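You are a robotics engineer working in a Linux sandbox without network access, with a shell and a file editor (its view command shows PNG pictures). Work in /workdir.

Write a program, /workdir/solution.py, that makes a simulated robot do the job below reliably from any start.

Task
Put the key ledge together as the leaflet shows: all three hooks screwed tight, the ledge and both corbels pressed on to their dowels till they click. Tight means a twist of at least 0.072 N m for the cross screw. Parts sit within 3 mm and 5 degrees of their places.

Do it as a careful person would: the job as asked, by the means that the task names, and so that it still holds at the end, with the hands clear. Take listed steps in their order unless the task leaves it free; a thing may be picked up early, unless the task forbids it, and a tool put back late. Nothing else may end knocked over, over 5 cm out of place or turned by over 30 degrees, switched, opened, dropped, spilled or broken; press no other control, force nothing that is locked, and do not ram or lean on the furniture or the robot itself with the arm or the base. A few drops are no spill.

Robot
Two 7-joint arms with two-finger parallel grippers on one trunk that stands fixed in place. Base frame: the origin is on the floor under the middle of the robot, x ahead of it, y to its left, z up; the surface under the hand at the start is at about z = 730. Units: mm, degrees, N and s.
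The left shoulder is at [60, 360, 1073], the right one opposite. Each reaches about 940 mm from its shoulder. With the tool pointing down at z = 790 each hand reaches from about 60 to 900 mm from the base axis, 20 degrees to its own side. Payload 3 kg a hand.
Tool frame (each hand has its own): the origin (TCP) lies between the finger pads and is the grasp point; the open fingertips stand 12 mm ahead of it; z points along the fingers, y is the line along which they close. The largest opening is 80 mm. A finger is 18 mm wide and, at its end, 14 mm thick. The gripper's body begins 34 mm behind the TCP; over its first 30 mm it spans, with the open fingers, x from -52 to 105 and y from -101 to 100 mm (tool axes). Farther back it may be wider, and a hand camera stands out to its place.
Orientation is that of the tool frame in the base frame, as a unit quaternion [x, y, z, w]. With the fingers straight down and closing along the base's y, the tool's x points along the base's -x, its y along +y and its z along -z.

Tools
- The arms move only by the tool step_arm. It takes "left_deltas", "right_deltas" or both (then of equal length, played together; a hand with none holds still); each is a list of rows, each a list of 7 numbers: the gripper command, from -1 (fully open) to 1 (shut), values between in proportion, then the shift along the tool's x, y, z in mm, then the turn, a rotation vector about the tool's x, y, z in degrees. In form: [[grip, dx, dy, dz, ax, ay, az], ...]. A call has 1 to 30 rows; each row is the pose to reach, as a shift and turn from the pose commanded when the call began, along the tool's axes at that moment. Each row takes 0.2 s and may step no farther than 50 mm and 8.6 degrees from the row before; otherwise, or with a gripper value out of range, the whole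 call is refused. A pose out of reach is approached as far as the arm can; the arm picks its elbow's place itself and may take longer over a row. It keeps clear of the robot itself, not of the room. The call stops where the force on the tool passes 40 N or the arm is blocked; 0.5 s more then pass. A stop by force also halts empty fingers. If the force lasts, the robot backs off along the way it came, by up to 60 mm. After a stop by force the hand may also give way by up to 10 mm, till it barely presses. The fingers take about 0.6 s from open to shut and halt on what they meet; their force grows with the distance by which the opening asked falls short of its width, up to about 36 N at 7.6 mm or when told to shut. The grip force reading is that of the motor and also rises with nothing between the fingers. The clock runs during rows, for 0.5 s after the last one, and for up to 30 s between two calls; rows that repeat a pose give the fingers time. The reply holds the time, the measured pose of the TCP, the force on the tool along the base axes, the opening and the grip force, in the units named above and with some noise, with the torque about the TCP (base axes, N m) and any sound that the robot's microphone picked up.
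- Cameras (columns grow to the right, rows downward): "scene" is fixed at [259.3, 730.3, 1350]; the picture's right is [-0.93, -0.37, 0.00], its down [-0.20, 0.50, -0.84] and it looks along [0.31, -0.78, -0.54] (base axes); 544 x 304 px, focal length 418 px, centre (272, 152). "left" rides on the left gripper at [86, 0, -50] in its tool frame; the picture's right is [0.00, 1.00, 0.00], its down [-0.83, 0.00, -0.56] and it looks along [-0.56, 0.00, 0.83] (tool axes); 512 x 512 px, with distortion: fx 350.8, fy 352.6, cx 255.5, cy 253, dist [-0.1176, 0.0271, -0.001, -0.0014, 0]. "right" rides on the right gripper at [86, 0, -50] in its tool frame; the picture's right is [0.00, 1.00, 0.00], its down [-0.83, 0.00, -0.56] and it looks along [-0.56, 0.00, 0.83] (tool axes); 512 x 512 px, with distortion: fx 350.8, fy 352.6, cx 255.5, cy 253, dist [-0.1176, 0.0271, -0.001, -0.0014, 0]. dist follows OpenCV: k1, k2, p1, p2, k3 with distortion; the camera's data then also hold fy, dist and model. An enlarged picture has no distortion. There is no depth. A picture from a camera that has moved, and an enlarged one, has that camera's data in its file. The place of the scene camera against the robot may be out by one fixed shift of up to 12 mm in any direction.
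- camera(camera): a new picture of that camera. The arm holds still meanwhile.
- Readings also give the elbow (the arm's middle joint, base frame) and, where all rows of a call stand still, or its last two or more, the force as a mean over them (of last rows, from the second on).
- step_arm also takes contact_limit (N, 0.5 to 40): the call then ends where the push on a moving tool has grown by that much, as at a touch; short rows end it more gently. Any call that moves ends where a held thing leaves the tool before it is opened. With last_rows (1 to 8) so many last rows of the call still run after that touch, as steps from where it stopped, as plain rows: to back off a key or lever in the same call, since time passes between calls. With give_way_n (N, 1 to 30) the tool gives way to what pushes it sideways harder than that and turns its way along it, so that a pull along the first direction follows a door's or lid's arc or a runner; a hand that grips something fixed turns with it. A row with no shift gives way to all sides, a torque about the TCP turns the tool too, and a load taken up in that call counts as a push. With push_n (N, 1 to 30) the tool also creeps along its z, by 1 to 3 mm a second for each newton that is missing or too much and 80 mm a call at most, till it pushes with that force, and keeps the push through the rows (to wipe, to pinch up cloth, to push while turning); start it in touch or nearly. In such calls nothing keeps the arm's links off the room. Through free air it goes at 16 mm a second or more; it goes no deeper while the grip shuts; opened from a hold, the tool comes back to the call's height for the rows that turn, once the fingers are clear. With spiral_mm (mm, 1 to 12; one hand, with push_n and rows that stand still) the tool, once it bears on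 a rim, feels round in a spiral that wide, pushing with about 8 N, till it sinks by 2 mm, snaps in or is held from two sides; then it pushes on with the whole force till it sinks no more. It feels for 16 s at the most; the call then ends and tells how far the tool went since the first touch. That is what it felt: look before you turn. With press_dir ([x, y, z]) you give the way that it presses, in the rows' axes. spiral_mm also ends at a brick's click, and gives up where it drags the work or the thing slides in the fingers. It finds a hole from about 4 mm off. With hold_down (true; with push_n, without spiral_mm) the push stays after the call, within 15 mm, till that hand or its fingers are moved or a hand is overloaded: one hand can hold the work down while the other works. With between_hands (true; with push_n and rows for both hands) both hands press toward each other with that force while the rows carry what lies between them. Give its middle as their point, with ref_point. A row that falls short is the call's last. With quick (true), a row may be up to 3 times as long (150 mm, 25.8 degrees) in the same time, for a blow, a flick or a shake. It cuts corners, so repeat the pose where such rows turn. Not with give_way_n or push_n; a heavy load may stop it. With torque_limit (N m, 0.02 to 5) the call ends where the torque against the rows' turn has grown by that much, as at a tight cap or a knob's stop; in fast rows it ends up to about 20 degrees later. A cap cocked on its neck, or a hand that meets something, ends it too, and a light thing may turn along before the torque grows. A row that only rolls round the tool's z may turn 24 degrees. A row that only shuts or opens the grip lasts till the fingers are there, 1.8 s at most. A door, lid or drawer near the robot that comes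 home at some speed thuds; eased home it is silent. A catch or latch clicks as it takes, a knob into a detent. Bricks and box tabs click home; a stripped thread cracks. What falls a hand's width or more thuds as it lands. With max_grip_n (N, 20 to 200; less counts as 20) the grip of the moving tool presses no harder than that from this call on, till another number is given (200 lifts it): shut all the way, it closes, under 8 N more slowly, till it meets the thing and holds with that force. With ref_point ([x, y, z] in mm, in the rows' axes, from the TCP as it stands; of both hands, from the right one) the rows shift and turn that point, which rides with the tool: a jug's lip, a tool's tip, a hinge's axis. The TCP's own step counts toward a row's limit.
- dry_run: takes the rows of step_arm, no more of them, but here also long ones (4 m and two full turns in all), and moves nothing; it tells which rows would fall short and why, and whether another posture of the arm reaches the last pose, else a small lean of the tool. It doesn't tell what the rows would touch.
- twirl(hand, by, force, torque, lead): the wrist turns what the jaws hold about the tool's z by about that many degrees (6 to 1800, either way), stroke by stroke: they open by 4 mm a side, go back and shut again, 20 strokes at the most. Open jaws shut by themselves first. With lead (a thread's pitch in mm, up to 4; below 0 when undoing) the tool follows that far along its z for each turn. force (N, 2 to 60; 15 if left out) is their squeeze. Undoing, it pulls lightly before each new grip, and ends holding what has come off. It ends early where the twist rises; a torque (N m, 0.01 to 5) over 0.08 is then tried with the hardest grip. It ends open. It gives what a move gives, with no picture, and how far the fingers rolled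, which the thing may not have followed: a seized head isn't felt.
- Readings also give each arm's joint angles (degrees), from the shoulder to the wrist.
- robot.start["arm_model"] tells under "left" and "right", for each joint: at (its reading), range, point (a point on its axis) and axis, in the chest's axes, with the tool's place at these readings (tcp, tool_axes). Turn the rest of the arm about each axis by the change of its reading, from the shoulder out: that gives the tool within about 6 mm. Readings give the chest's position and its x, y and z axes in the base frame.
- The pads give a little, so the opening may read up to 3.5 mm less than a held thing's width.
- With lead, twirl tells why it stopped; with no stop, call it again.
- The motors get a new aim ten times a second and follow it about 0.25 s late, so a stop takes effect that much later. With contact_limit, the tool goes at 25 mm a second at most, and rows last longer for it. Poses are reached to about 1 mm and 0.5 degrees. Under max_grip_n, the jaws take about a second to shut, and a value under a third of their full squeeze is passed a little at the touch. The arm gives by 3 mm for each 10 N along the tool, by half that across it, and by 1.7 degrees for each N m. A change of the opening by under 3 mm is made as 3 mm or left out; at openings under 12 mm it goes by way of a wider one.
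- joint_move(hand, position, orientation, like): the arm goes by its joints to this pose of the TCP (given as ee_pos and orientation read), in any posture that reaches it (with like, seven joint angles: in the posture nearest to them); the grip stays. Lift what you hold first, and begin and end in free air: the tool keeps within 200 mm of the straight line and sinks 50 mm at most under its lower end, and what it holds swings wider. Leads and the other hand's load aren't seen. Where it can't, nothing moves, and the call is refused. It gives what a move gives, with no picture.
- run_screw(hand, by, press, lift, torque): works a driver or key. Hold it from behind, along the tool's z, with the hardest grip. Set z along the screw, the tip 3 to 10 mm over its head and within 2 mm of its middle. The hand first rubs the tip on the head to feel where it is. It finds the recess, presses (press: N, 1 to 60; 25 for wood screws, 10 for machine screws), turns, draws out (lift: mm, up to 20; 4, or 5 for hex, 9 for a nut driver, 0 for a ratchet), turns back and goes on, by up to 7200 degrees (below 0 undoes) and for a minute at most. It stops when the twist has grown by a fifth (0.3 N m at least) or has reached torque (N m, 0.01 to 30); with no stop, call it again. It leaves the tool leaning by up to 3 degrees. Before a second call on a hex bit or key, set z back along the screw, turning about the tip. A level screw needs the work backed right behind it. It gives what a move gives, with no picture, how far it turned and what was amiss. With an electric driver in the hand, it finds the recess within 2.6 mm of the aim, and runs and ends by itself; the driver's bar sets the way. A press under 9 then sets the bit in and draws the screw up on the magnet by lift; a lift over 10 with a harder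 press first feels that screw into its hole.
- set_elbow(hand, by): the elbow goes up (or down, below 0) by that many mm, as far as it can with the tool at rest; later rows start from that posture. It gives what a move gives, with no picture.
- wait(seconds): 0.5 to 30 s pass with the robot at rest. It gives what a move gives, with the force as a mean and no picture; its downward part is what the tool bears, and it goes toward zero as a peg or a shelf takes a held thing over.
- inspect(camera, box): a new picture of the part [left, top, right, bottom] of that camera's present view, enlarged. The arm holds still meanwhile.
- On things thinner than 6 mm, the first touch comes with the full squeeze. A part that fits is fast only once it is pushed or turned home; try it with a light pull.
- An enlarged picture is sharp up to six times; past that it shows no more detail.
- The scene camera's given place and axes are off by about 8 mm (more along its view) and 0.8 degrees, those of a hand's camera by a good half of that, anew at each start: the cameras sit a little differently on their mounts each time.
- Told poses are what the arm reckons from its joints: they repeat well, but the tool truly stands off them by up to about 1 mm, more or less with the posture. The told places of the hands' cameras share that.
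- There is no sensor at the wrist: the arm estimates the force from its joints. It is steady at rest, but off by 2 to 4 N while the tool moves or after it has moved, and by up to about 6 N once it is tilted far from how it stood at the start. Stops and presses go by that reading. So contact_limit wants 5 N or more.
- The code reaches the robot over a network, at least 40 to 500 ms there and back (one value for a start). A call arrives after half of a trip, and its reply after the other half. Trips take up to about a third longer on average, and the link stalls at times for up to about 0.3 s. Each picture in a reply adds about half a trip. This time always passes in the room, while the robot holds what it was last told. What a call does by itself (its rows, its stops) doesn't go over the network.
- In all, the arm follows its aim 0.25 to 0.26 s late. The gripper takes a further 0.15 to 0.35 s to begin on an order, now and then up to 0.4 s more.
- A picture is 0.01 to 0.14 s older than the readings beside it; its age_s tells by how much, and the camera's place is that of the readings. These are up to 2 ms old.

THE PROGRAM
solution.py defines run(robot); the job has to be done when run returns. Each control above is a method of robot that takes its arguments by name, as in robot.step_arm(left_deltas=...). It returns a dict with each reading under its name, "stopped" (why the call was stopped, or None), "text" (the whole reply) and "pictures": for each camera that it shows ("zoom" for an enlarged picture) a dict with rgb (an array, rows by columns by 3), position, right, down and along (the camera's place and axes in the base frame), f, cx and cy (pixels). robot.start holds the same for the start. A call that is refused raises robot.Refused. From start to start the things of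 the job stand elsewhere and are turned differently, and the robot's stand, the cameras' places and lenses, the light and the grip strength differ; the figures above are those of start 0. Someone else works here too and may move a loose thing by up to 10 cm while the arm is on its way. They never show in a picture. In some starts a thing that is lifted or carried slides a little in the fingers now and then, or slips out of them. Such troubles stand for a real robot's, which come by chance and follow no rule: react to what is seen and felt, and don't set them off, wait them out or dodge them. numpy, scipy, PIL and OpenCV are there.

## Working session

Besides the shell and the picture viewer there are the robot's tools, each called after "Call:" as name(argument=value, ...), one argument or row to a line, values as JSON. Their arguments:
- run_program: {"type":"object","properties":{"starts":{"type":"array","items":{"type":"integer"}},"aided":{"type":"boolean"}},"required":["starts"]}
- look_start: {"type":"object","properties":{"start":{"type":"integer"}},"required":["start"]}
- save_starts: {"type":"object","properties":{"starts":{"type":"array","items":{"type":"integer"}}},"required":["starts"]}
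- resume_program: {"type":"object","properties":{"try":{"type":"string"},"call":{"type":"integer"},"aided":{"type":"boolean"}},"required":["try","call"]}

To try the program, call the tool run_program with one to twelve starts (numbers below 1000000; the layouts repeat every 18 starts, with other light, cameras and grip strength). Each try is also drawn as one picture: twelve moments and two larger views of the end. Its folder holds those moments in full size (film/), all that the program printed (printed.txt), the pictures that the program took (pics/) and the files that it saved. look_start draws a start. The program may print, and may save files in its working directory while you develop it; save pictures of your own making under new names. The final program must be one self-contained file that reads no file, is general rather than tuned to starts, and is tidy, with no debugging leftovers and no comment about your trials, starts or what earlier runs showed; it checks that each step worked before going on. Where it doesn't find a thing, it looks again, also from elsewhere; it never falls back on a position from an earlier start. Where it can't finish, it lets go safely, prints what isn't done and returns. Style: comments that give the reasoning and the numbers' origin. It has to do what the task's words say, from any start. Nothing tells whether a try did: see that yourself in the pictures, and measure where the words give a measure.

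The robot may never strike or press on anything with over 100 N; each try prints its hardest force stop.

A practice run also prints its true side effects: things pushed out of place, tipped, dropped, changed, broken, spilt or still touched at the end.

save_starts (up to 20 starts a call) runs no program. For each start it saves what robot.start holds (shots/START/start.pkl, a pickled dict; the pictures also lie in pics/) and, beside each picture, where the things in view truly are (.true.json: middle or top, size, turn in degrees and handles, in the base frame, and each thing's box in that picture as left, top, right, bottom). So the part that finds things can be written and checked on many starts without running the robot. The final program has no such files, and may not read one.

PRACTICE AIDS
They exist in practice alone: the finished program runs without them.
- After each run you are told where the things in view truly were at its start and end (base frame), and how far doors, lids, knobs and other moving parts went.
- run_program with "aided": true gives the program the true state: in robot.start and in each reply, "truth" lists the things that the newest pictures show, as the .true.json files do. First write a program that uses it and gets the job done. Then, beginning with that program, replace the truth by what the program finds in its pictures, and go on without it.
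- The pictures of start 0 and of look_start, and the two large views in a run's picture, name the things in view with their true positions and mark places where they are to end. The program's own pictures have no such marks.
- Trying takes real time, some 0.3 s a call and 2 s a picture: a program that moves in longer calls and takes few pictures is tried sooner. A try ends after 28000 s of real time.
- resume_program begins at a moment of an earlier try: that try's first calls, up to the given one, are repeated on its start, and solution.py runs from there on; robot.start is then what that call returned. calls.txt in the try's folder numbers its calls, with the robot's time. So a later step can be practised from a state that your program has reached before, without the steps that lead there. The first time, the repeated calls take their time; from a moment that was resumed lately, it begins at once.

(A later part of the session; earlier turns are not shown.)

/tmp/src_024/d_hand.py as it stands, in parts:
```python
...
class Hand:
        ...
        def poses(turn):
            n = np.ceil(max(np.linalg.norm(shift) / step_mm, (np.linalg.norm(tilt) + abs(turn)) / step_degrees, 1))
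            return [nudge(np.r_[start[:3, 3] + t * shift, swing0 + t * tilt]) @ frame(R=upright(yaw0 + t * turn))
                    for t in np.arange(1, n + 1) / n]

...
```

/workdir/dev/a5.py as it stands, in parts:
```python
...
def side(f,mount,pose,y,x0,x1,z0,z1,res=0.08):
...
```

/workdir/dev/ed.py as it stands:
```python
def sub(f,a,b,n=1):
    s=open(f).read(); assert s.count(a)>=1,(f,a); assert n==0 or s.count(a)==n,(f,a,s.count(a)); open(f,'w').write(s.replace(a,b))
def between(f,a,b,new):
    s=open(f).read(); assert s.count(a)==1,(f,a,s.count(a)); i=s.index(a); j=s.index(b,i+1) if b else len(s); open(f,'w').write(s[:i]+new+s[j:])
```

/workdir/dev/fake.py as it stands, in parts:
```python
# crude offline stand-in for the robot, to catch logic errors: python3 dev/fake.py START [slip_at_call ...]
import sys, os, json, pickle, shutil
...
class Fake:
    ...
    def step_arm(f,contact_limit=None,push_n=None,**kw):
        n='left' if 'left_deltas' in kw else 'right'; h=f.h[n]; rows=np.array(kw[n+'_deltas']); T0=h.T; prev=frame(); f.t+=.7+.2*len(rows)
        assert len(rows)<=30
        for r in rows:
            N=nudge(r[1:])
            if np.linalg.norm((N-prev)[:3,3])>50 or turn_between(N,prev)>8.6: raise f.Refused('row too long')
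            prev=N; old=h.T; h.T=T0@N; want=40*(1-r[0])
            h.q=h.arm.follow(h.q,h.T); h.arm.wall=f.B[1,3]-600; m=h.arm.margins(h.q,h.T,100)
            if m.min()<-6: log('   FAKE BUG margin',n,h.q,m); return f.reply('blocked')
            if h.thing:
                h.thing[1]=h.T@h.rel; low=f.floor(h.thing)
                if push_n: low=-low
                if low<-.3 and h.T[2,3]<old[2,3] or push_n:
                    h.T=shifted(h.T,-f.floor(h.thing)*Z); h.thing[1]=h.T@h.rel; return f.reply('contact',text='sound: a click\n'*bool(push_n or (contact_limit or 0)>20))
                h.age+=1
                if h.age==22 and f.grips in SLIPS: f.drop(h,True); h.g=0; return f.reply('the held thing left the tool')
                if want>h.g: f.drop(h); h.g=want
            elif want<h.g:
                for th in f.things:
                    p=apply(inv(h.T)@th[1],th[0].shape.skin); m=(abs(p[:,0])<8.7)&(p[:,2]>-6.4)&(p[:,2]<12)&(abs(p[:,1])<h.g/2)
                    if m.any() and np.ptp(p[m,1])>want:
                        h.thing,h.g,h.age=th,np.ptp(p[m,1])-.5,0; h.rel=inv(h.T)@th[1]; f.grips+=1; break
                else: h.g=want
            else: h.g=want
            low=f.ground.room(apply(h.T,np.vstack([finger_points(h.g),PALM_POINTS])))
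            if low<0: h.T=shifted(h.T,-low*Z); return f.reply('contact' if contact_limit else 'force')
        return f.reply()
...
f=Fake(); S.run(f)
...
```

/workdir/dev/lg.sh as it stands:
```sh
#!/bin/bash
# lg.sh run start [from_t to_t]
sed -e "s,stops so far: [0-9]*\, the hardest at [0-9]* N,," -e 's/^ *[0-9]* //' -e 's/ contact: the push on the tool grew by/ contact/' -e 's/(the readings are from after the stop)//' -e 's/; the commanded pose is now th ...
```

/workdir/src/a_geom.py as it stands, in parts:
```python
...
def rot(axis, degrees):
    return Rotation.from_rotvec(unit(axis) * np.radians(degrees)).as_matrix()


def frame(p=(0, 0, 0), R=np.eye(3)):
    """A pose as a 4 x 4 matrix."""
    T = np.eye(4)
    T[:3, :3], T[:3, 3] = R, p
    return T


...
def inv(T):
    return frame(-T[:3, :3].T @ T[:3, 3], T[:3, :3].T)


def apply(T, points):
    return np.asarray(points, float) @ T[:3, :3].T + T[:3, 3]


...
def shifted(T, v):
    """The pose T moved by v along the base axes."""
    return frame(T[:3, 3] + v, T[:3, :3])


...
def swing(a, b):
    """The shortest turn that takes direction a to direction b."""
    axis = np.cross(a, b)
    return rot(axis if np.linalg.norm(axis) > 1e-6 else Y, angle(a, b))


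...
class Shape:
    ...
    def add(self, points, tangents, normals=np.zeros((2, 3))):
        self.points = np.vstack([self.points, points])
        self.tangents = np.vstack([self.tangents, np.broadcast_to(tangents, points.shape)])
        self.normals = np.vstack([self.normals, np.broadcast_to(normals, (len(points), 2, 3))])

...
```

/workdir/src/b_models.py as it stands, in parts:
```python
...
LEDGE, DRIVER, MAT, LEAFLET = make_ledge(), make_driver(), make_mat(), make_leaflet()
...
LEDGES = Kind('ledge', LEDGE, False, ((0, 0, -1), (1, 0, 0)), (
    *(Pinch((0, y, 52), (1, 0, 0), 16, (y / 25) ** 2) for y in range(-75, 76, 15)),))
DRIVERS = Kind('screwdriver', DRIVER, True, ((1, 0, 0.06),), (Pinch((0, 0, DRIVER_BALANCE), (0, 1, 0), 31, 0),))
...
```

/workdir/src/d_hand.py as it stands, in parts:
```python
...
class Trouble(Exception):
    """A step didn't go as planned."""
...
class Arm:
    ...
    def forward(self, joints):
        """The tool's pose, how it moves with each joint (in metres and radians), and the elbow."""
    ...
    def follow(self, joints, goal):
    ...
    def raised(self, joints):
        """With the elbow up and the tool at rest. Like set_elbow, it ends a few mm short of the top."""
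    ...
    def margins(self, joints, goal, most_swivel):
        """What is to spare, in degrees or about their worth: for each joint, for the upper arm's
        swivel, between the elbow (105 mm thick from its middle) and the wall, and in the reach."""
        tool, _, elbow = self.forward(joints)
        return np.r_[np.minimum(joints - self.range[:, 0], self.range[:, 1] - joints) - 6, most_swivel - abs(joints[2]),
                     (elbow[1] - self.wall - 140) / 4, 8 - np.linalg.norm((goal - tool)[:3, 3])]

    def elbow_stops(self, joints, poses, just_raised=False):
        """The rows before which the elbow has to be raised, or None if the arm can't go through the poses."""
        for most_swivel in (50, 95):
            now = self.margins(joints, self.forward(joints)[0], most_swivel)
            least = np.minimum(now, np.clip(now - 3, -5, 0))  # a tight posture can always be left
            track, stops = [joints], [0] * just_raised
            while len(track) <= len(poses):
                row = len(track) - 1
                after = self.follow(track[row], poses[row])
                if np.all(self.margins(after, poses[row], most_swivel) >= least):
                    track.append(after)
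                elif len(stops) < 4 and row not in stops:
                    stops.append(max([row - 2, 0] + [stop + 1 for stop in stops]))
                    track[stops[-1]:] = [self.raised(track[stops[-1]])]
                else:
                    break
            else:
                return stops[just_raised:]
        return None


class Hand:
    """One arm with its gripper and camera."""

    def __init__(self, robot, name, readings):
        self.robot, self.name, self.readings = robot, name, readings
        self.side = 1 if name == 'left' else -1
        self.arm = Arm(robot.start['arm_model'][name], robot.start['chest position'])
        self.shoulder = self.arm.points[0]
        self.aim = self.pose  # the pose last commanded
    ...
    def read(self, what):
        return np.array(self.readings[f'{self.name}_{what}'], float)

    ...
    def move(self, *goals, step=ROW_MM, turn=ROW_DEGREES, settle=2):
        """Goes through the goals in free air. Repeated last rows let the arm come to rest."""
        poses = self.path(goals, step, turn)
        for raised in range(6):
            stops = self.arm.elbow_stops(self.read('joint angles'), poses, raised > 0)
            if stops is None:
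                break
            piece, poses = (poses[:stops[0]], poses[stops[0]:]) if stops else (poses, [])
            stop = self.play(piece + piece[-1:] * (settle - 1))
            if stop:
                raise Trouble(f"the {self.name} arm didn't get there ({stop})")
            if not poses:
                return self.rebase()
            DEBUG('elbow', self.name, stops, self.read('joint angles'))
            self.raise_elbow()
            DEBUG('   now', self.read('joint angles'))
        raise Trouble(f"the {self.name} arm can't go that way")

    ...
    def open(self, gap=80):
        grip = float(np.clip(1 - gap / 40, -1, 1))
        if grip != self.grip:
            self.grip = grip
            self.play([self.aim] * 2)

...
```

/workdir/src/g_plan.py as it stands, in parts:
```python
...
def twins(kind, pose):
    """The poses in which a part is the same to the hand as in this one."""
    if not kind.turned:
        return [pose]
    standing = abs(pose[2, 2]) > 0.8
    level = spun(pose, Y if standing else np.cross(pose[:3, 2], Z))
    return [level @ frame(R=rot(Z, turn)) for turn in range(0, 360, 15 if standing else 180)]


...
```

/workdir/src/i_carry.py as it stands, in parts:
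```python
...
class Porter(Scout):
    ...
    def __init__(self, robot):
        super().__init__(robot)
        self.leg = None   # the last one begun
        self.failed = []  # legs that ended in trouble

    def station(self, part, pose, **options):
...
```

```bash
cd /workdir; cat > /tmp/e1.py <<'EOF'
exec(open('dev/ed.py').read())
between('src/d_hand.py','''    def elbow_stops(self''','''class Hand:''','''    def elbow_stops(self, joints, poses, just_raised=False, leeway=0):
        """The rows before which the elbow has to be raised, or None if the arm can't go through the poses."""
        for most_swivel, give in [(50, 0), (95, 0)] + [(110, leeway)] * bool(leeway):
            now = self.margins(joints, self.forward(joints)[0], most_swivel)
            least = np.minimum(now, np.clip(now - 3, -5, 0)) - give  # a tight posture can always be left
            track, stops = [joints], [0] * just_raised
            while len(track) <= len(poses):
                row = len(track) - 1
                after = self.follow(track[row], poses[row])
                if np.all(self.margins(after, poses[row], most_swivel) >= least):
                    track.append(after)
                elif len(stops) < 4 + give and row not in stops:
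                    stops.append(max([row - 2, 0] + [stop + 1 for stop in stops]))
                    track[stops[-1]:] = [self.raised(track[stops[-1]])]
                else:
                    break
            else:
                return stops[just_raised:]
        return None


''')
sub('src/d_hand.py','''        for raised in range(6):
            stops = self.arm.elbow_stops(self.read('joint angles'), poses, raised > 0)
''','''        for raised in range(10):
            stops = self.arm.elbow_stops(self.read('joint angles'), poses, raised > 0, leeway=4)
''')
sub('src/i_carry.py','''        self.failed = []
        raise Trouble(f'no grasp is free for the {part.kind.name}')''','''        self.failed, part.lost = [], part.seat is None  # a new look may show that it lies otherwise
        raise Trouble(f'no grasp is free for the {part.kind.name}')''')
sub('src/g_plan.py','''    return [level @ frame(R=rot(Z, turn)) for turn in range(0, 360, 15 if standing else 180)]''',
'''    # Rolled by 12 degrees about a lying part, the gripper's body clears things that are 20 mm taller on one side.
    turns = range(0, 360, 15) if standing else np.add.outer((0, 180), (0, -12, 12) if kind is DRIVERS else 0).ravel()
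    return [level @ frame(R=rot(Z, turn)) for turn in turns]''')
sub('dev/fake.py','''h.rel=inv(h.T)@th[1]; f.grips+=1; break''','''h.rel=inv(h.T)@th[1]; f.grips+=1
                        if th[0] is LEDGES:
                            a=max((h.rel[:3,k]*np.sign(h.rel[1,k]) for k in (0,2)),key=lambda v:v[1]); h.rel=frame(R=swing(a,Y))@h.rel; p=apply(h.rel,LEDGE.corners); h.rel=shifted(h.rel,-Y*(p[:,1].max()+p[:,1].min())/2); h.g=np.ptp(p[:,1])-.2
                        break''')
EOF
python3 /tmp/e1.py; dev/mk.sh dev/j1.py dev/x2.py; time dev/fk.sh "13" "17" "0 7" "2 8 3"
```

```text
   47 end; robot time 1141.4 cpu 46
The key ledge is put together.
13 FAKE END [('l', [52.0, 1.0, 19.0]), ('s', [-5.0, -291.0, 13.0]), ('h', [-24.0, 95.0, 16.0]), ('h', [-24.0, 0.0, 16.0]), ('h', [-24.0, -95.0, 16.0]), ('s', [-11.0, 95.0, 2.0]), ('s', [-11.0, 0.0, 2.0]), ('s', [-11.0, -95.0, 2.0]), ('c', [13.0, 171.0, 19.0]), ('c', [13.0, -172.0, 19.0])]
   56 end; robot time 1190.8 cpu 55
The key ledge is put together.
17 FAKE END [('l', [53.0, 0.0, 19.0]), ('s', [-5.0, -289.0, 13.0]), ('h', [-24.0, 0.0, 16.0]), ('h', [-24.0, -95.0, 16.0]), ('h', [-24.0, 95.0, 16.0]), ('s', [-12.0, -95.0, 2.0]), ('s', [-12.0, -0.0, 2.0]), ('s', [-10.0, 95.0, 2.0]), ('c', [12.0, 173.0, 19.0]), ('c', [13.0, -171.0, 19.0])]
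   20 t420 TROUBLE the right hand has lost its load 
   35 end; robot time 1164.6 cpu 35
The key ledge is put together.
0 FAKE END [('l', [54.0, 0.0, 19.0]), ('s', [-3.0, -290.0, 13.0]), ('h', [-24.0, 0.0, 16.0]), ('h', [-24.0, 95.0, 16.0]), ('h', [-24.0, -95.0, 16.0]), ('s', [-10.0, 95.0, 2.0]), ('s', [-11.0, -0.0, 2.0]), ('s', [-10.0, -95.0, 2.0]), ('c', [13.0, -171.0, 19.0]), ('c', [14.0, 172.0, 19.0])]
   17 t233 TROUBLE the left hand has lost its load 
   24 t454 TROUBLE the right hand has lost its load 
   40 end; robot time 1228.7 cpu 40
The key ledge is put together.
2 FAKE END [('l', [52.0, -0.0, 19.0]), ('s', [-3.0, -290.0, 13.0]), ('h', [-24.0, 0.0, 16.0]), ('h', [-24.0, 95.0, 16.0]), ('h', [-24.0, -95.0, 16.0]), ('s', [-11.0, 95.0, 2.0]), ('s', [-12.0, -0.0, 2.0]), ('s', [-12.0, -95.0, 2.0]), ('c', [13.0, -172.0, 19.0]), ('c', [12.0, 171.0, 19.0])]
real	1m36.272s
user	2m54.723s
sys	0m2.100s
```

Call:
run_program(
  starts=[22,24,25,26,32,19,20,21,27,29,33,23],
  aided=true,
)

```text
start 22: the program ran to its end; ended at 1536 s after 508 calls; force stops 0; side effects: none; picture: runs/026_start22/film.png
truly, at the start (base frame, mm): key hook middle [558.0, 346.0, 758.0], turned 32.0 degrees; key hook middle [525.0, 142.0, 758.0], turned -93.0 degrees; key hook middle [539.0, 21.0, 758.0], turned -107.0 degrees; cross screw middle [497.0, -45.0, 749.0], turned -51.0 degrees; ledge middle [765.0, 17.0, 772.0], turned -90.0 degrees; cross screw middle [525.0, -58.0, 749.0], turned -90.0 degrees; corbel middle [651.0, 337.0, 765.0], turned 68.0 degrees; corbel middle [496.0, 238.0, 765.0], turned -67.0 degrees; cross screwdriver middle [640.0, -273.0, 753.0], turned 0.0 degrees; back board middle [645.0, 17.0, 753.0], turned -90.0 degrees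; blue work board middle [640.0, 17.0, 741.0], turned -90.0 degrees; leaflet middle [922.0, -20.0, 863.0], turned -91.0 degrees
truly, at the end (base frame, mm): key hook middle [620.0, 113.0, 774.0], turned -90.0 degrees; key hook middle [621.0, 18.0, 774.0], turned -90.0 degrees; key hook middle [621.0, -77.0, 774.0], turned -90.0 degrees; cross screw middle [634.0, 112.0, 751.0], turned -13.0 degrees; ledge middle [697.0, 18.0, 791.0], turned -90.0 degrees; cross screw middle [634.0, 17.0, 751.0], turned -41.0 degrees; corbel middle [657.0, 190.0, 784.0], turned -90.0 degrees; corbel middle [658.0, -154.0, 784.0], turned -90.0 degrees; cross screw middle [634.0, -78.0, 751.0], turned -13.0 degrees; cross screwdriver middle [640.0, -271.0, 753.0], turned -1.0 degrees
Trouble: the fingers didn't get the screw.
The key ledge is put together.

start 24: the program ran to its end; ended at 1474 s after 525 calls; force stops 0; side effects: kl driver is still touched; picture: runs/026_start24/film.png
truly, at the start (base frame, mm): key hook middle [481.0, -53.0, 758.0], turned 98.0 degrees; key hook middle [769.0, 145.0, 758.0], turned 129.0 degrees; key hook middle [481.0, -200.0, 758.0], turned 108.0 degrees; cross screw middle [496.0, 100.0, 749.0], turned 40.0 degrees; ledge middle [765.0, -133.0, 772.0], turned -90.0 degrees; cross screw middle [510.0, -307.0, 749.0], turned -97.0 degrees; corbel middle [618.0, 155.0, 765.0], turned -104.0 degrees; corbel middle [705.0, 236.0, 740.0], turned -64.0 degrees; cross screw middle [523.0, -117.0, 749.0], turned 70.0 degrees; cross screwdriver middle [640.0, -423.0, 753.0], turned 0.0 degrees; back board middle [645.0, -133.0, 753.0], turned -90.0 degrees; blue work board middle [640.0, -133.0, 741.0], turned -90.0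 degrees; leaflet middle [929.0, -175.0, 863.0], turned -88.0 degrees
truly, at the end (base frame, mm): key hook middle [617.0, -134.0, 774.0], turned -90.0 degrees; key hook middle [617.0, -38.0, 774.0], turned -90.0 degrees; key hook middle [618.0, -228.0, 774.0], turned -89.0 degrees; cross screw middle [630.0, -39.0, 751.0], turned 152.0 degrees; ledge middle [765.0, -133.0, 772.0], turned -90.0 degrees; corbel middle [618.0, 155.0, 765.0], turned -104.0 degrees; corbel middle [705.0, 236.0, 740.0], turned -59.0 degrees; cross screw middle [630.0, -134.0, 751.0], turned 176.0 degrees; cross screwdriver middle [382.0, 440.0, 994.0], turned -179.0 degrees; back board middle [641.0, -133.0, 753.0], turned -90.0 degrees; blue work board middle [640.0, -133.0, 741.0], turned -90.0 degrees
Trouble: the left arm didn't get there (out of reach).
Trouble: the left hand has no free way.
Trouble: the left hand has lost its load.
Trouble: the left hand has no free way.
Trouble: the left hand has no free way.
Trouble: the left hand has no free way.
Trouble: the left hand has no free way.
Trouble: the left hand has no free way.
Trouble: the left hand has no free way.
Trouble: the left hand has no free way.
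Trouble: the left hand has no free way.
Not done: put the screwdriver back; press 2 corbel(s) on; press the ledge on.

start 25: the program ran to its end; ended at 2546 s after 948 calls; force stops 0; side effects: none; picture: runs/026_start25/film.png
truly, at the start (base frame, mm): key hook middle [515.0, 109.0, 758.0], turned 163.0 degrees; key hook middle [559.0, 175.0, 758.0], turned -124.0 degrees; key hook middle [684.0, 238.0, 750.0], turned 47.0 degrees; cross screw middle [520.0, -123.0, 749.0], turned 89.0 degrees; ledge middle [765.0, -133.0, 772.0], turned -90.0 degrees; cross screw middle [490.0, -145.0, 749.0], turned 60.0 degrees; corbel middle [785.0, 143.0, 765.0], turned 79.0 degrees; corbel middle [755.0, 205.0, 765.0], turned 128.0 degrees; cross screw middle [476.0, -285.0, 741.0], turned -123.0 degrees; cross screwdriver middle [640.0, -423.0, 753.0], turned 0.0 degrees; back board middle [645.0, -133.0, 753.0], turned -90.0 degrees; blue work board middle [640.0, -133.0, 741.0], turned -90.0 degrees; leaflet middle [919.0, -114.0, 863.0], turned -87.0 degrees
truly, at the end (base frame, mm): key hook middle [609.0, -111.0, 774.0], turned -92.0 degrees; key hook middle [607.0, -206.0, 774.0], turned -92.0 degrees; key hook middle [613.0, -16.0, 774.0], turned -92.0 degrees; cross screw middle [625.0, -17.0, 751.0], turned 130.0 degrees; ledge middle [713.0, -133.0, 772.0], turned -91.0 degrees; cross screw middle [622.0, -112.0, 751.0], turned -79.0 degrees; corbel middle [641.0, -284.0, 784.0], turned -92.0 degrees; corbel middle [652.0, 59.0, 784.0], turned -92.0 degrees; cross screw middle [619.0, -207.0, 751.0], turned 80.0 degrees; cross screwdriver middle [639.0, -424.0, 753.0], turned -2.0 degrees
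Trouble: the right hand has lost its load.
Trouble: the right hand has lost its load.
Trouble: the right hand has lost its load.
Trouble: the right hand has lost its load.
Trouble: the left hand has lost its load.
Trouble: the right hand has lost its load.
Trouble: the right hand has lost its load.
Trouble: no grasp is free for the ledge.
Trouble: the ledge doesn't find its dowels.
Trouble: the ledge doesn't find its dowels.
Trouble: the ledge doesn't find its dowels.
Trouble: the ledge doesn't find its dowels.
Trouble: the ledge doesn't find its dowels.
Trouble: the left arm didn't get there (out of reach).
Not done: press the ledge on.

start 26: the program ran to its end; ended at 1591 s after 592 calls; force stops 0; side effects: none; picture: runs/026_start26/film.png
truly, at the start (base frame, mm): key hook middle [507.0, 94.0, 758.0], turned 54.0 degrees; key hook middle [554.0, -77.0, 758.0], turned 171.0 degrees; key hook middle [488.0, 24.0, 758.0], turned 146.0 degrees; ledge middle [765.0, -33.0, 772.0], turned -90.0 degrees; corbel middle [836.0, 213.0, 740.0], turned 142.0 degrees; corbel middle [694.0, 284.0, 765.0], turned 108.0 degrees; cross screwdriver middle [640.0, -323.0, 753.0], turned 0.0 degrees; back board middle [645.0, -33.0, 753.0], turned -90.0 degrees; blue work board middle [640.0, -33.0, 741.0], turned -90.0 degrees; leaflet middle [919.0, -61.0, 863.0], turned -93.0 degrees
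truly, at the end (base frame, mm): key hook middle [618.0, 62.0, 774.0], turned -90.0 degrees; key hook middle [619.0, -128.0, 774.0], turned -90.0 degrees; key hook middle [619.0, -33.0, 774.0], turned -89.0 degrees; cross screw middle [631.0, -33.0, 751.0], turned -40.0 degrees; ledge middle [694.0, -33.0, 791.0], turned -89.0 degrees; cross screw middle [630.0, 62.0, 751.0], turned -90.0 degrees; corbel middle [657.0, -205.0, 784.0], turned -89.0 degrees; corbel middle [654.0, 139.0, 784.0], turned -89.0 degrees; cross screw middle [632.0, -128.0, 751.0], turned -37.0 degrees; cross screwdriver middle [640.0, -321.0, 753.0], turned -1.0 degrees
Trouble: the fingers met something beside the corbel.
The key ledge is put together.

start 32: the program ran to its end; ended at 1692 s after 672 calls; force stops 0; side effects: none; picture: runs/026_start32/film.png
truly, at the start (base frame, mm): key hook middle [531.0, 44.0, 758.0], turned -79.0 degrees; key hook middle [603.0, 316.0, 758.0], turned -50.0 degrees; key hook middle [491.0, 193.0, 738.0], turned -15.0 degrees; cross screw middle [601.0, 42.0, 749.0], turned -73.0 degrees; ledge middle [815.0, 17.0, 772.0], turned -90.0 degrees; cross screw middle [560.0, 185.0, 749.0], turned 75.0 degrees; corbel middle [700.0, 346.0, 765.0], turned 113.0 degrees; corbel middle [778.0, 351.0, 765.0], turned -48.0 degrees; cross screw middle [525.0, -173.0, 741.0], turned -100.0 degrees; cross screwdriver middle [690.0, -273.0, 753.0], turned 0.0 degrees; back board middle [695.0, 17.0, 753.0], turned -90.0 degrees; blue work board middle [690.0, 17.0, 741.0], turned -90.0 degrees
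truly, at the end (base frame, mm): key hook middle [668.0, 18.0, 774.0], turned -90.0 degrees; key hook middle [667.0, 113.0, 774.0], turned -90.0 degrees; key hook middle [668.0, -77.0, 774.0], turned -90.0 degrees; cross screw middle [681.0, 18.0, 751.0], turned 101.0 degrees; ledge middle [744.0, 18.0, 791.0], turned -90.0 degrees; corbel middle [706.0, -154.0, 784.0], turned -90.0 degrees; corbel middle [704.0, 190.0, 784.0], turned -90.0 degrees; cross screw middle [682.0, -77.0, 751.0], turned -91.0 degrees; cross screwdriver middle [692.0, -271.0, 753.0], turned -1.0 degrees
Trouble: the right hand has no free way.
Trouble: the left hand has no free way.
Trouble: the left hand has no free way.
The key ledge is put together.

start 19: the program ran to its end; ended at 1515 s after 519 calls; force stops 0; side effects: none; picture: runs/026_start19/film.png
truly, at the start (base frame, mm): key hook middle [610.0, 380.0, 758.0], turned -38.0 degrees; key hook middle [549.0, 229.0, 758.0], turned -75.0 degrees; key hook middle [533.0, 9.0, 758.0], turned 111.0 degrees; cross screw middle [598.0, 85.0, 749.0], turned -13.0 degrees; ledge middle [815.0, 67.0, 772.0], turned -90.0 degrees; cross screw middle [527.0, 298.0, 741.0], turned -136.0 degrees; corbel middle [780.0, 390.0, 765.0], turned -23.0 degrees; corbel middle [681.0, 393.0, 765.0], turned 36.0 degrees; cross screw middle [549.0, -101.0, 749.0], turned -8.0 degrees; back board middle [695.0, 67.0, 753.0], turned -90.0 degrees; cross screwdriver middle [690.0, -223.0, 753.0], turned 0.0 degrees; blue work board middle [690.0, 67.0, 741.0], turned -90.0 degrees
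truly, at the end (base frame, mm): key hook middle [670.0, 162.0, 774.0], turned -91.0 degrees; key hook middle [669.0, 68.0, 774.0], turned -90.0 degrees; key hook middle [669.0, -28.0, 774.0], turned -91.0 degrees; cross screw middle [682.0, 67.0, 751.0], turned 37.0 degrees; ledge middle [745.0, 67.0, 791.0], turned -90.0 degrees; cross screw middle [683.0, 162.0, 751.0], turned 54.0 degrees; corbel middle [705.0, -105.0, 784.0], turned -91.0 degrees; corbel middle [708.0, 239.0, 784.0], turned -90.0 degrees; cross screw middle [682.0, -28.0, 751.0], turned 90.0 degrees; cross screwdriver middle [690.0, -222.0, 753.0], turned -1.0 degrees
The key ledge is put together.

start 20: the program ran to its end; ended at 1605 s after 592 calls; force stops 0; side effects: none; picture: runs/026_start20/film.png
truly, at the start (base frame, mm): key hook middle [549.0, 317.0, 758.0], turned 172.0 degrees; key hook middle [692.0, 362.0, 758.0], turned -158.0 degrees; key hook middle [475.0, 63.0, 756.0], turned -41.0 degrees; cross screw middle [495.0, 207.0, 749.0], turned 96.0 degrees; ledge middle [765.0, 17.0, 772.0], turned -90.0 degrees; cross screw middle [528.0, 75.0, 749.0], turned -141.0 degrees; corbel middle [701.0, 282.0, 765.0], turned -90.0 degrees; corbel middle [617.0, 368.0, 763.0], turned -139.0 degrees; cross screw middle [494.0, -176.0, 749.0], turned 9.0 degrees; cross screwdriver middle [640.0, -273.0, 753.0], turned 0.0 degrees; back board middle [645.0, 17.0, 753.0], turned -90.0 degrees; blue work board middle [640.0, 17.0, 741.0], turned -90.0 degrees
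truly, at the end (base frame, mm): key hook middle [619.0, 17.0, 774.0], turned -90.0 degrees; key hook middle [619.0, 112.0, 774.0], turned -90.0 degrees; key hook middle [619.0, -78.0, 774.0], turned -90.0 degrees; ledge middle [695.0, 17.0, 791.0], turned -90.0 degrees; cross screw middle [632.0, 17.0, 751.0], turned -73.0 degrees; corbel middle [656.0, -155.0, 784.0], turned -90.0 degrees; corbel middle [657.0, 189.0, 784.0], turned -90.0 degrees; cross screw middle [632.0, -78.0, 751.0], turned 127.0 degrees; cross screwdriver middle [639.0, -271.0, 753.0], turned -1.0 degrees
Trouble: the left hand has lost its load.
Trouble: the left hand has lost its load.
Trouble: the left hand has lost its load.
The key ledge is put together.

start 21: the program ran to its end; ended at 76 s after 40 calls; force stops 0; side effects: none; picture: runs/026_start21/film.png
truly, at the start (base frame, mm): key hook middle [575.0, 252.0, 758.0], turned -86.0 degrees; key hook middle [518.0, 56.0, 755.0], turned 80.0 degrees; key hook middle [529.0, 196.0, 758.0], turned -82.0 degrees; ledge middle [815.0, 67.0, 772.0], turned -90.0 degrees; cross screw middle [601.0, 91.0, 749.0], turned 81.0 degrees; corbel middle [651.0, 394.0, 765.0], turned -76.0 degrees; corbel middle [570.0, 372.0, 765.0], turned 18.0 degrees; cross screwdriver middle [690.0, -223.0, 753.0], turned 0.0 degrees; back board middle [695.0, 67.0, 753.0], turned -90.0 degrees; blue work board middle [690.0, 67.0, 741.0], turned -90.0 degrees
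truly, at the end (base frame, mm): key hook middle [575.0, 252.0, 758.0], turned -86.0 degrees; key hook middle [518.0, 56.0, 755.0], turned 80.0 degrees; key hook middle [529.0, 196.0, 758.0], turned -82.0 degrees; cross screw middle [555.0, 121.0, 749.0], turned -105.0 degrees; ledge middle [815.0, 67.0, 772.0], turned -90.0 degrees; cross screw middle [601.0, 91.0, 749.0], turned 81.0 degrees; corbel middle [651.0, 394.0, 765.0], turned -76.0 degrees; corbel middle [570.0, 372.0, 765.0], turned 18.0 degrees; cross screw middle [526.0, 109.0, 741.0], turned 18.0 degrees; back board middle [695.0, 67.0, 753.0], turned -90.0 degrees; blue work board middle [690.0, 67.0, 741.0], turned -90.0 degrees; cross screwdriver middle [690.0, -223.0, 753.0], turned 0.0 degrees; leaflet middle [985.0, 151.0, 863.0], turned -89.0 degrees
Trouble: the right arm didn't get there (stopped in row 8 (right hand): the arm was blocked (forearm on something outside); the commanded pose is now the measured one).
Trouble: the right arm didn't get there (stopped in row 2 (right hand): the arm was blocked (forearm on something outside); the commanded pose is now the measured one).
Trouble: the right arm didn't get there (stopped in row 3 (right hand): the arm was blocked (forearm on something outside); the commanded pose is now the measured one).
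Trouble: the left arm didn't get there (stopped in row 5 (right hand): the arm was blocked (forearm on something outside); the commanded pose is now the measured one).
Trouble: the right hand has no free way.
Trouble: the right arm can't go that way.
Trouble: the right arm can't go that way.
Trouble: the right arm can't go that way.
Not done: find the kit and put it together.

start 27: the program ran to its end; ended at 733 s after 328 calls; force stops 0; side effects: none; picture: runs/026_start27/film.png
truly, at the start (base frame, mm): key hook middle [704.0, 228.0, 758.0], turned -70.0 degrees; key hook middle [603.0, -33.0, 758.0], turned -88.0 degrees; key hook middle [606.0, 216.0, 758.0], turned 131.0 degrees; cross screw middle [618.0, 9.0, 749.0], turned -37.0 degrees; ledge middle [865.0, -83.0, 772.0], turned -90.0 degrees; cross screw middle [614.0, -270.0, 749.0], turned 113.0 degrees; corbel middle [850.0, 218.0, 765.0], turned 177.0 degrees; corbel middle [730.0, 286.0, 757.0], turned 128.0 degrees; cross screw middle [643.0, -71.0, 749.0], turned -40.0 degrees; cross screwdriver middle [740.0, -373.0, 753.0], turned 0.0 degrees; back board middle [745.0, -83.0, 753.0], turned -90.0 degrees; blue work board middle [740.0, -83.0, 741.0], turned -90.0 degrees
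truly, at the end (base frame, mm): key hook middle [720.0, 13.0, 774.0], turned -90.0 degrees; key hook middle [720.0, -178.0, 774.0], turned -89.0 degrees; key hook middle [721.0, -82.0, 774.0], turned -90.0 degrees; cross screw middle [733.0, 12.0, 756.0], turned -102.0 degrees; ledge middle [865.0, -83.0, 772.0], turned -90.0 degrees; cross screw middle [653.0, -240.0, 741.0], turned 120.0 degrees; corbel middle [850.0, 218.0, 765.0], turned 177.0 degrees; corbel middle [730.0, 286.0, 757.0], turned 128.0 degrees; cross screw middle [733.0, -83.0, 756.0], turned -25.0 degrees; cross screwdriver middle [740.0, -373.0, 753.0], turned 0.0 degrees
Trouble: the right hand has lost its load.
Trouble: no grasp is free for the screw.
Trouble: no grasp is free for the screw.
Trouble: no grasp is free for the screw.
Trouble: no grasp is free for the screw.
Trouble: no grasp is free for the screw.
Trouble: no grasp is free for the screw.
Trouble: no grasp is free for the screw.
Not done: put 1 screw(s) in; tighten 3 screw(s); press 2 corbel(s) on; press the ledge on.

start 29: the program ran to its end; ended at 1624 s after 626 calls; force stops 0; side effects: none; picture: runs/026_start29/film.png
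truly, at the start (base frame, mm): key hook middle [553.0, 161.0, 758.0], turned 107.0 degrees; key hook middle [551.0, -262.0, 758.0], turned -168.0 degrees; key hook middle [528.0, -187.0, 758.0], turned 92.0 degrees; cross screw middle [543.0, -69.0, 749.0], turned -17.0 degrees; ledge middle [815.0, -83.0, 772.0], turned -90.0 degrees; cross screw middle [537.0, -131.0, 749.0], turned -75.0 degrees; corbel middle [706.0, 273.0, 762.0], turned -43.0 degrees; corbel middle [637.0, 248.0, 765.0], turned -165.0 degrees; cross screw middle [562.0, 70.0, 749.0], turned 61.0 degrees; back board middle [695.0, -83.0, 753.0], turned -90.0 degrees; cross screwdriver middle [690.0, -373.0, 753.0], turned 0.0 degrees; blue work board middle [690.0, -83.0, 741.0], turned -90.0 degrees; leaflet middle [969.0, -53.0, 863.0], turned -90.0 degrees
truly, at the end (base frame, mm): key hook middle [668.0, 12.0, 774.0], turned -90.0 degrees; key hook middle [669.0, -178.0, 774.0], turned -89.0 degrees; key hook middle [669.0, -84.0, 774.0], turned -90.0 degrees; cross screw middle [682.0, -83.0, 751.0], turned -144.0 degrees; ledge middle [745.0, -83.0, 791.0], turned -90.0 degrees; cross screw middle [682.0, -178.0, 751.0], turned 12.0 degrees; corbel middle [705.0, 89.0, 784.0], turned -90.0 degrees; corbel middle [707.0, -255.0, 784.0], turned -89.0 degrees; cross screw middle [681.0, 12.0, 751.0], turned 160.0 degrees; cross screwdriver middle [691.0, -372.0, 753.0], turned 0.0 degrees
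Trouble: the left hand has no free way.
Trouble: the left hand has no free way.
The key ledge is put together.

start 33: the program ran to its end; ended at 1487 s after 549 calls; force stops 0; side effects: none; picture: runs/026_start33/film.png
truly, at the start (base frame, mm): key hook middle [793.0, 365.0, 757.0], turned -145.0 degrees; key hook middle [519.0, -118.0, 755.0], turned 119.0 degrees; key hook middle [530.0, 22.0, 758.0], turned 104.0 degrees; cross screw middle [568.0, 103.0, 749.0], turned -49.0 degrees; ledge middle [815.0, 17.0, 772.0], turned -90.0 degrees; cross screw middle [600.0, 48.0, 749.0], turned -112.0 degrees; corbel middle [524.0, 275.0, 763.0], turned 127.0 degrees; corbel middle [624.0, 342.0, 765.0], turned 77.0 degrees; cross screw middle [553.0, 165.0, 749.0], turned 43.0 degrees; back board middle [695.0, 17.0, 753.0], turned -90.0 degrees; blue work board middle [690.0, 17.0, 741.0], turned -90.0 degrees
truly, at the end (base frame, mm): key hook middle [669.0, 111.0, 774.0], turned -90.0 degrees; key hook middle [669.0, -79.0, 774.0], turned -90.0 degrees; key hook middle [669.0, 16.0, 774.0], turned -91.0 degrees; cross screw middle [682.0, 16.0, 751.0], turned 29.0 degrees; ledge middle [745.0, 16.0, 791.0], turned -90.0 degrees; cross screw middle [682.0, -79.0, 751.0], turned 134.0 degrees; corbel middle [706.0, -156.0, 784.0], turned -90.0 degrees; corbel middle [706.0, 188.0, 784.0], turned -90.0 degrees; cross screw middle [682.0, 111.0, 751.0], turned -38.0 degrees; cross screwdriver middle [687.0, -279.0, 753.0], turned 1.0 degrees
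Trouble: the right hand has lost its load.
The key ledge is put together.

start 23: the program ran to its end; ended at 1936 s after 656 calls; force stops 0; side effects: none; picture: runs/026_start23/film.png
truly, at the start (base frame, mm): key hook middle [657.0, 282.0, 750.0], turned -53.0 degrees; key hook middle [525.0, 42.0, 758.0], turned -93.0 degrees; key hook middle [478.0, -54.0, 758.0], turned 60.0 degrees; cross screw middle [551.0, 227.0, 749.0], turned 128.0 degrees; ledge middle [765.0, -83.0, 772.0], turned -90.0 degrees; cross screw middle [532.0, -52.0, 749.0], turned 36.0 degrees; corbel middle [750.0, 262.0, 765.0], turned -8.0 degrees; corbel middle [665.0, 233.0, 765.0], turned 86.0 degrees; cross screw middle [490.0, -175.0, 749.0], turned -53.0 degrees; back board middle [645.0, -83.0, 753.0], turned -90.0 degrees; blue work board middle [640.0, -83.0, 741.0], turned -90.0 degrees; cross screwdriver middle [640.0, -373.0, 753.0], turned 0.0 degrees; leaflet middle [924.0, -68.0, 863.0], turned -91.0 degrees
truly, at the end (base frame, mm): key hook middle [619.0, 14.0, 774.0], turned -90.0 degrees; key hook middle [619.0, -81.0, 774.0], turned -90.0 degrees; key hook middle [619.0, -177.0, 774.0], turned -90.0 degrees; cross screw middle [632.0, 13.0, 751.0], turned 89.0 degrees; ledge middle [695.0, -81.0, 791.0], turned -90.0 degrees; cross screw middle [632.0, -82.0, 751.0], turned -92.0 degrees; corbel middle [656.0, 90.0, 784.0], turned -90.0 degrees; corbel middle [656.0, -254.0, 784.0], turned -90.0 degrees; cross screw middle [632.0, -177.0, 751.0], turned 50.0 degrees; cross screwdriver middle [640.0, -371.0, 753.0], turned -1.0 degrees
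Trouble: the right hand has lost its load.
Trouble: the hook doesn't sit in the hand as it should.
Trouble: the left hand has no free way.
Trouble: the left hand has no free way.
The key ledge is put together.
```

```bash
cd /workdir; W=200 dev/lg.sh 026 21 | head -20; dev/tj.py 026_start21 right 1 30 | head -40; cat dev/tj.py
```

```text
 [2 step_arm t=5.8] the right forearm leant on something, up to 79 N |  | stopped in row 8 (right hand): the arm was blocked (forearm on something outside)
t6 TROUBLE the right arm didn't get there (stopped in row 8 (right hand): the arm was blocked (forearm on something outside)) 
 TRUE hook(575,252,758)y-86t0 hook(518,56,755)y80t12 hook(529,196,758)y-82t22 ledge(815,67,772)y-90t0 screw(601,91,749)y81t0 corbel(651,394,765)y-76t0 corbel(570,372,765)y18t0 screwd(690,-223,753)y0t0
 [4 step_arm t=9.3] the right forearm leant on something, up to 59 N |   | stopped in row 2 (right hand): the arm was blocked (forearm on something outside)
t9 TROUBLE the right arm didn't get there (stopped in row 2 (right hand): the arm was blocked (forearm on something outside)) 
 TRUE hook(575,252,758)y-86t0 hook(518,56,755)y80t12 hook(529,196,758)y-82t22 ledge(815,67,772)y-90t0 screw(601,91,749)y81t0 corbel(651,394,765)y-76t0 corbel(570,372,765)y18t0 screwd(690,-223,753)y0t0
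 [6 step_arm t=12.0] the right forearm leant on something, up to 16 N |   | stopped in row 3 (right hand): the arm was blocked (forearm on something outside)
t12 TROUBLE the right arm didn't get there (stopped in row 3 (right hand): the arm was blocked (forearm on something outside)) 
 TRUE hook(575,252,758)y-86t0 hook(518,56,755)y80t12 hook(529,196,758)y-82t22 ledge(815,67,772)y-90t0 screw(601,91,749)y81t0 corbel(651,394,765)y-76t0 corbel(570,372,765)y18t0 screwd(690,-223,753)y0t0
 [7 step_arm t=13.6] the right forearm leant on something, up to 6 N |  
 [8 step_arm t=15.2] the right forearm leant on something, up to 31 N |  
 [11 step_arm t=18.7] the right forearm leant on something, up to 46 N |   | stopped in row 5 (right hand): the arm was blocked (forearm on something outside)
t19 TROUBLE the left arm didn't get there (stopped in row 5 (right hand): the arm was blocked (forearm on something outside)) 
 TRUE hook(575,252,758)y-86t0 hook(518,56,755)y80t12 hook(529,196,758)y-82t22 screw(555,121,749)y-105t0 ledge(815,67,772)y-90t0 screw(601,91,749)y81t0 corbel(651,394,765)y-76t0 corbel(570,372,765)y18t
t20 elbow right [0] [44.6 -28.3 -17.4 143.1 -9.2 64.6 33.2]
 [13 set_elbow t=21.6] right hand out of reach, approached as far as the arm can: row 1 |  
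t22 now [44.6 -28.3 -17.4 143.1 -9.2 64.6 33.2]
t65 calibrated right [695.72 67.57 739.21] [84.7 4.68 -50.8] [0.84 0.88 0.93 0.85 0.67 0.9 0.78]
t65 TROUBLE the right hand has no free way 
 TRUE hook(575,252,758)y-86t0 hook(518,56,755)y80t12 hook(529,196,758)y-82t22 screw(555,121,749)y-105t0 ledge(815,67,772)y-90t0 screw(601,91,749)y81t0 corbel(651,394,765)y-76t0 corbel(570,372,765)y18t
import pickle,sys,numpy as np
np.set_printoptions(suppress=True,precision=0,linewidth=200)
st,tape=pickle.load(open(f'runs/{sys.argv[1]}/tape.pkl','rb'))
h=sys.argv[2]; a,b=int(sys.argv[3]),int(sys.argv[4]); last=None
print(st['arm_model'][h]['range'] if len(sys.argv)>5 else '')
for n,(name,kw,r) in enumerate(tape,1):
    if a<=n<=b and not isinstance(r,str) and h+'_joint angles' in r:
        j=np.array(r[h+'_joint angles'])
        if last is None or np.abs(j-last).max()>8:
            from scipy.spatial.transform import Rotation as Ro
            R=Ro.from_quat(r[h+'_orientation']).as_matrix()
            print(n,name,r['time'],np.array(r[h+'_ee_pos']),'z',(R[:,2]*100),'x',(R[:,0]*100),'J',j,'E',np.array(r[h+'_elbow'])); last=jbash: dev/tj.py: Permission denied
```

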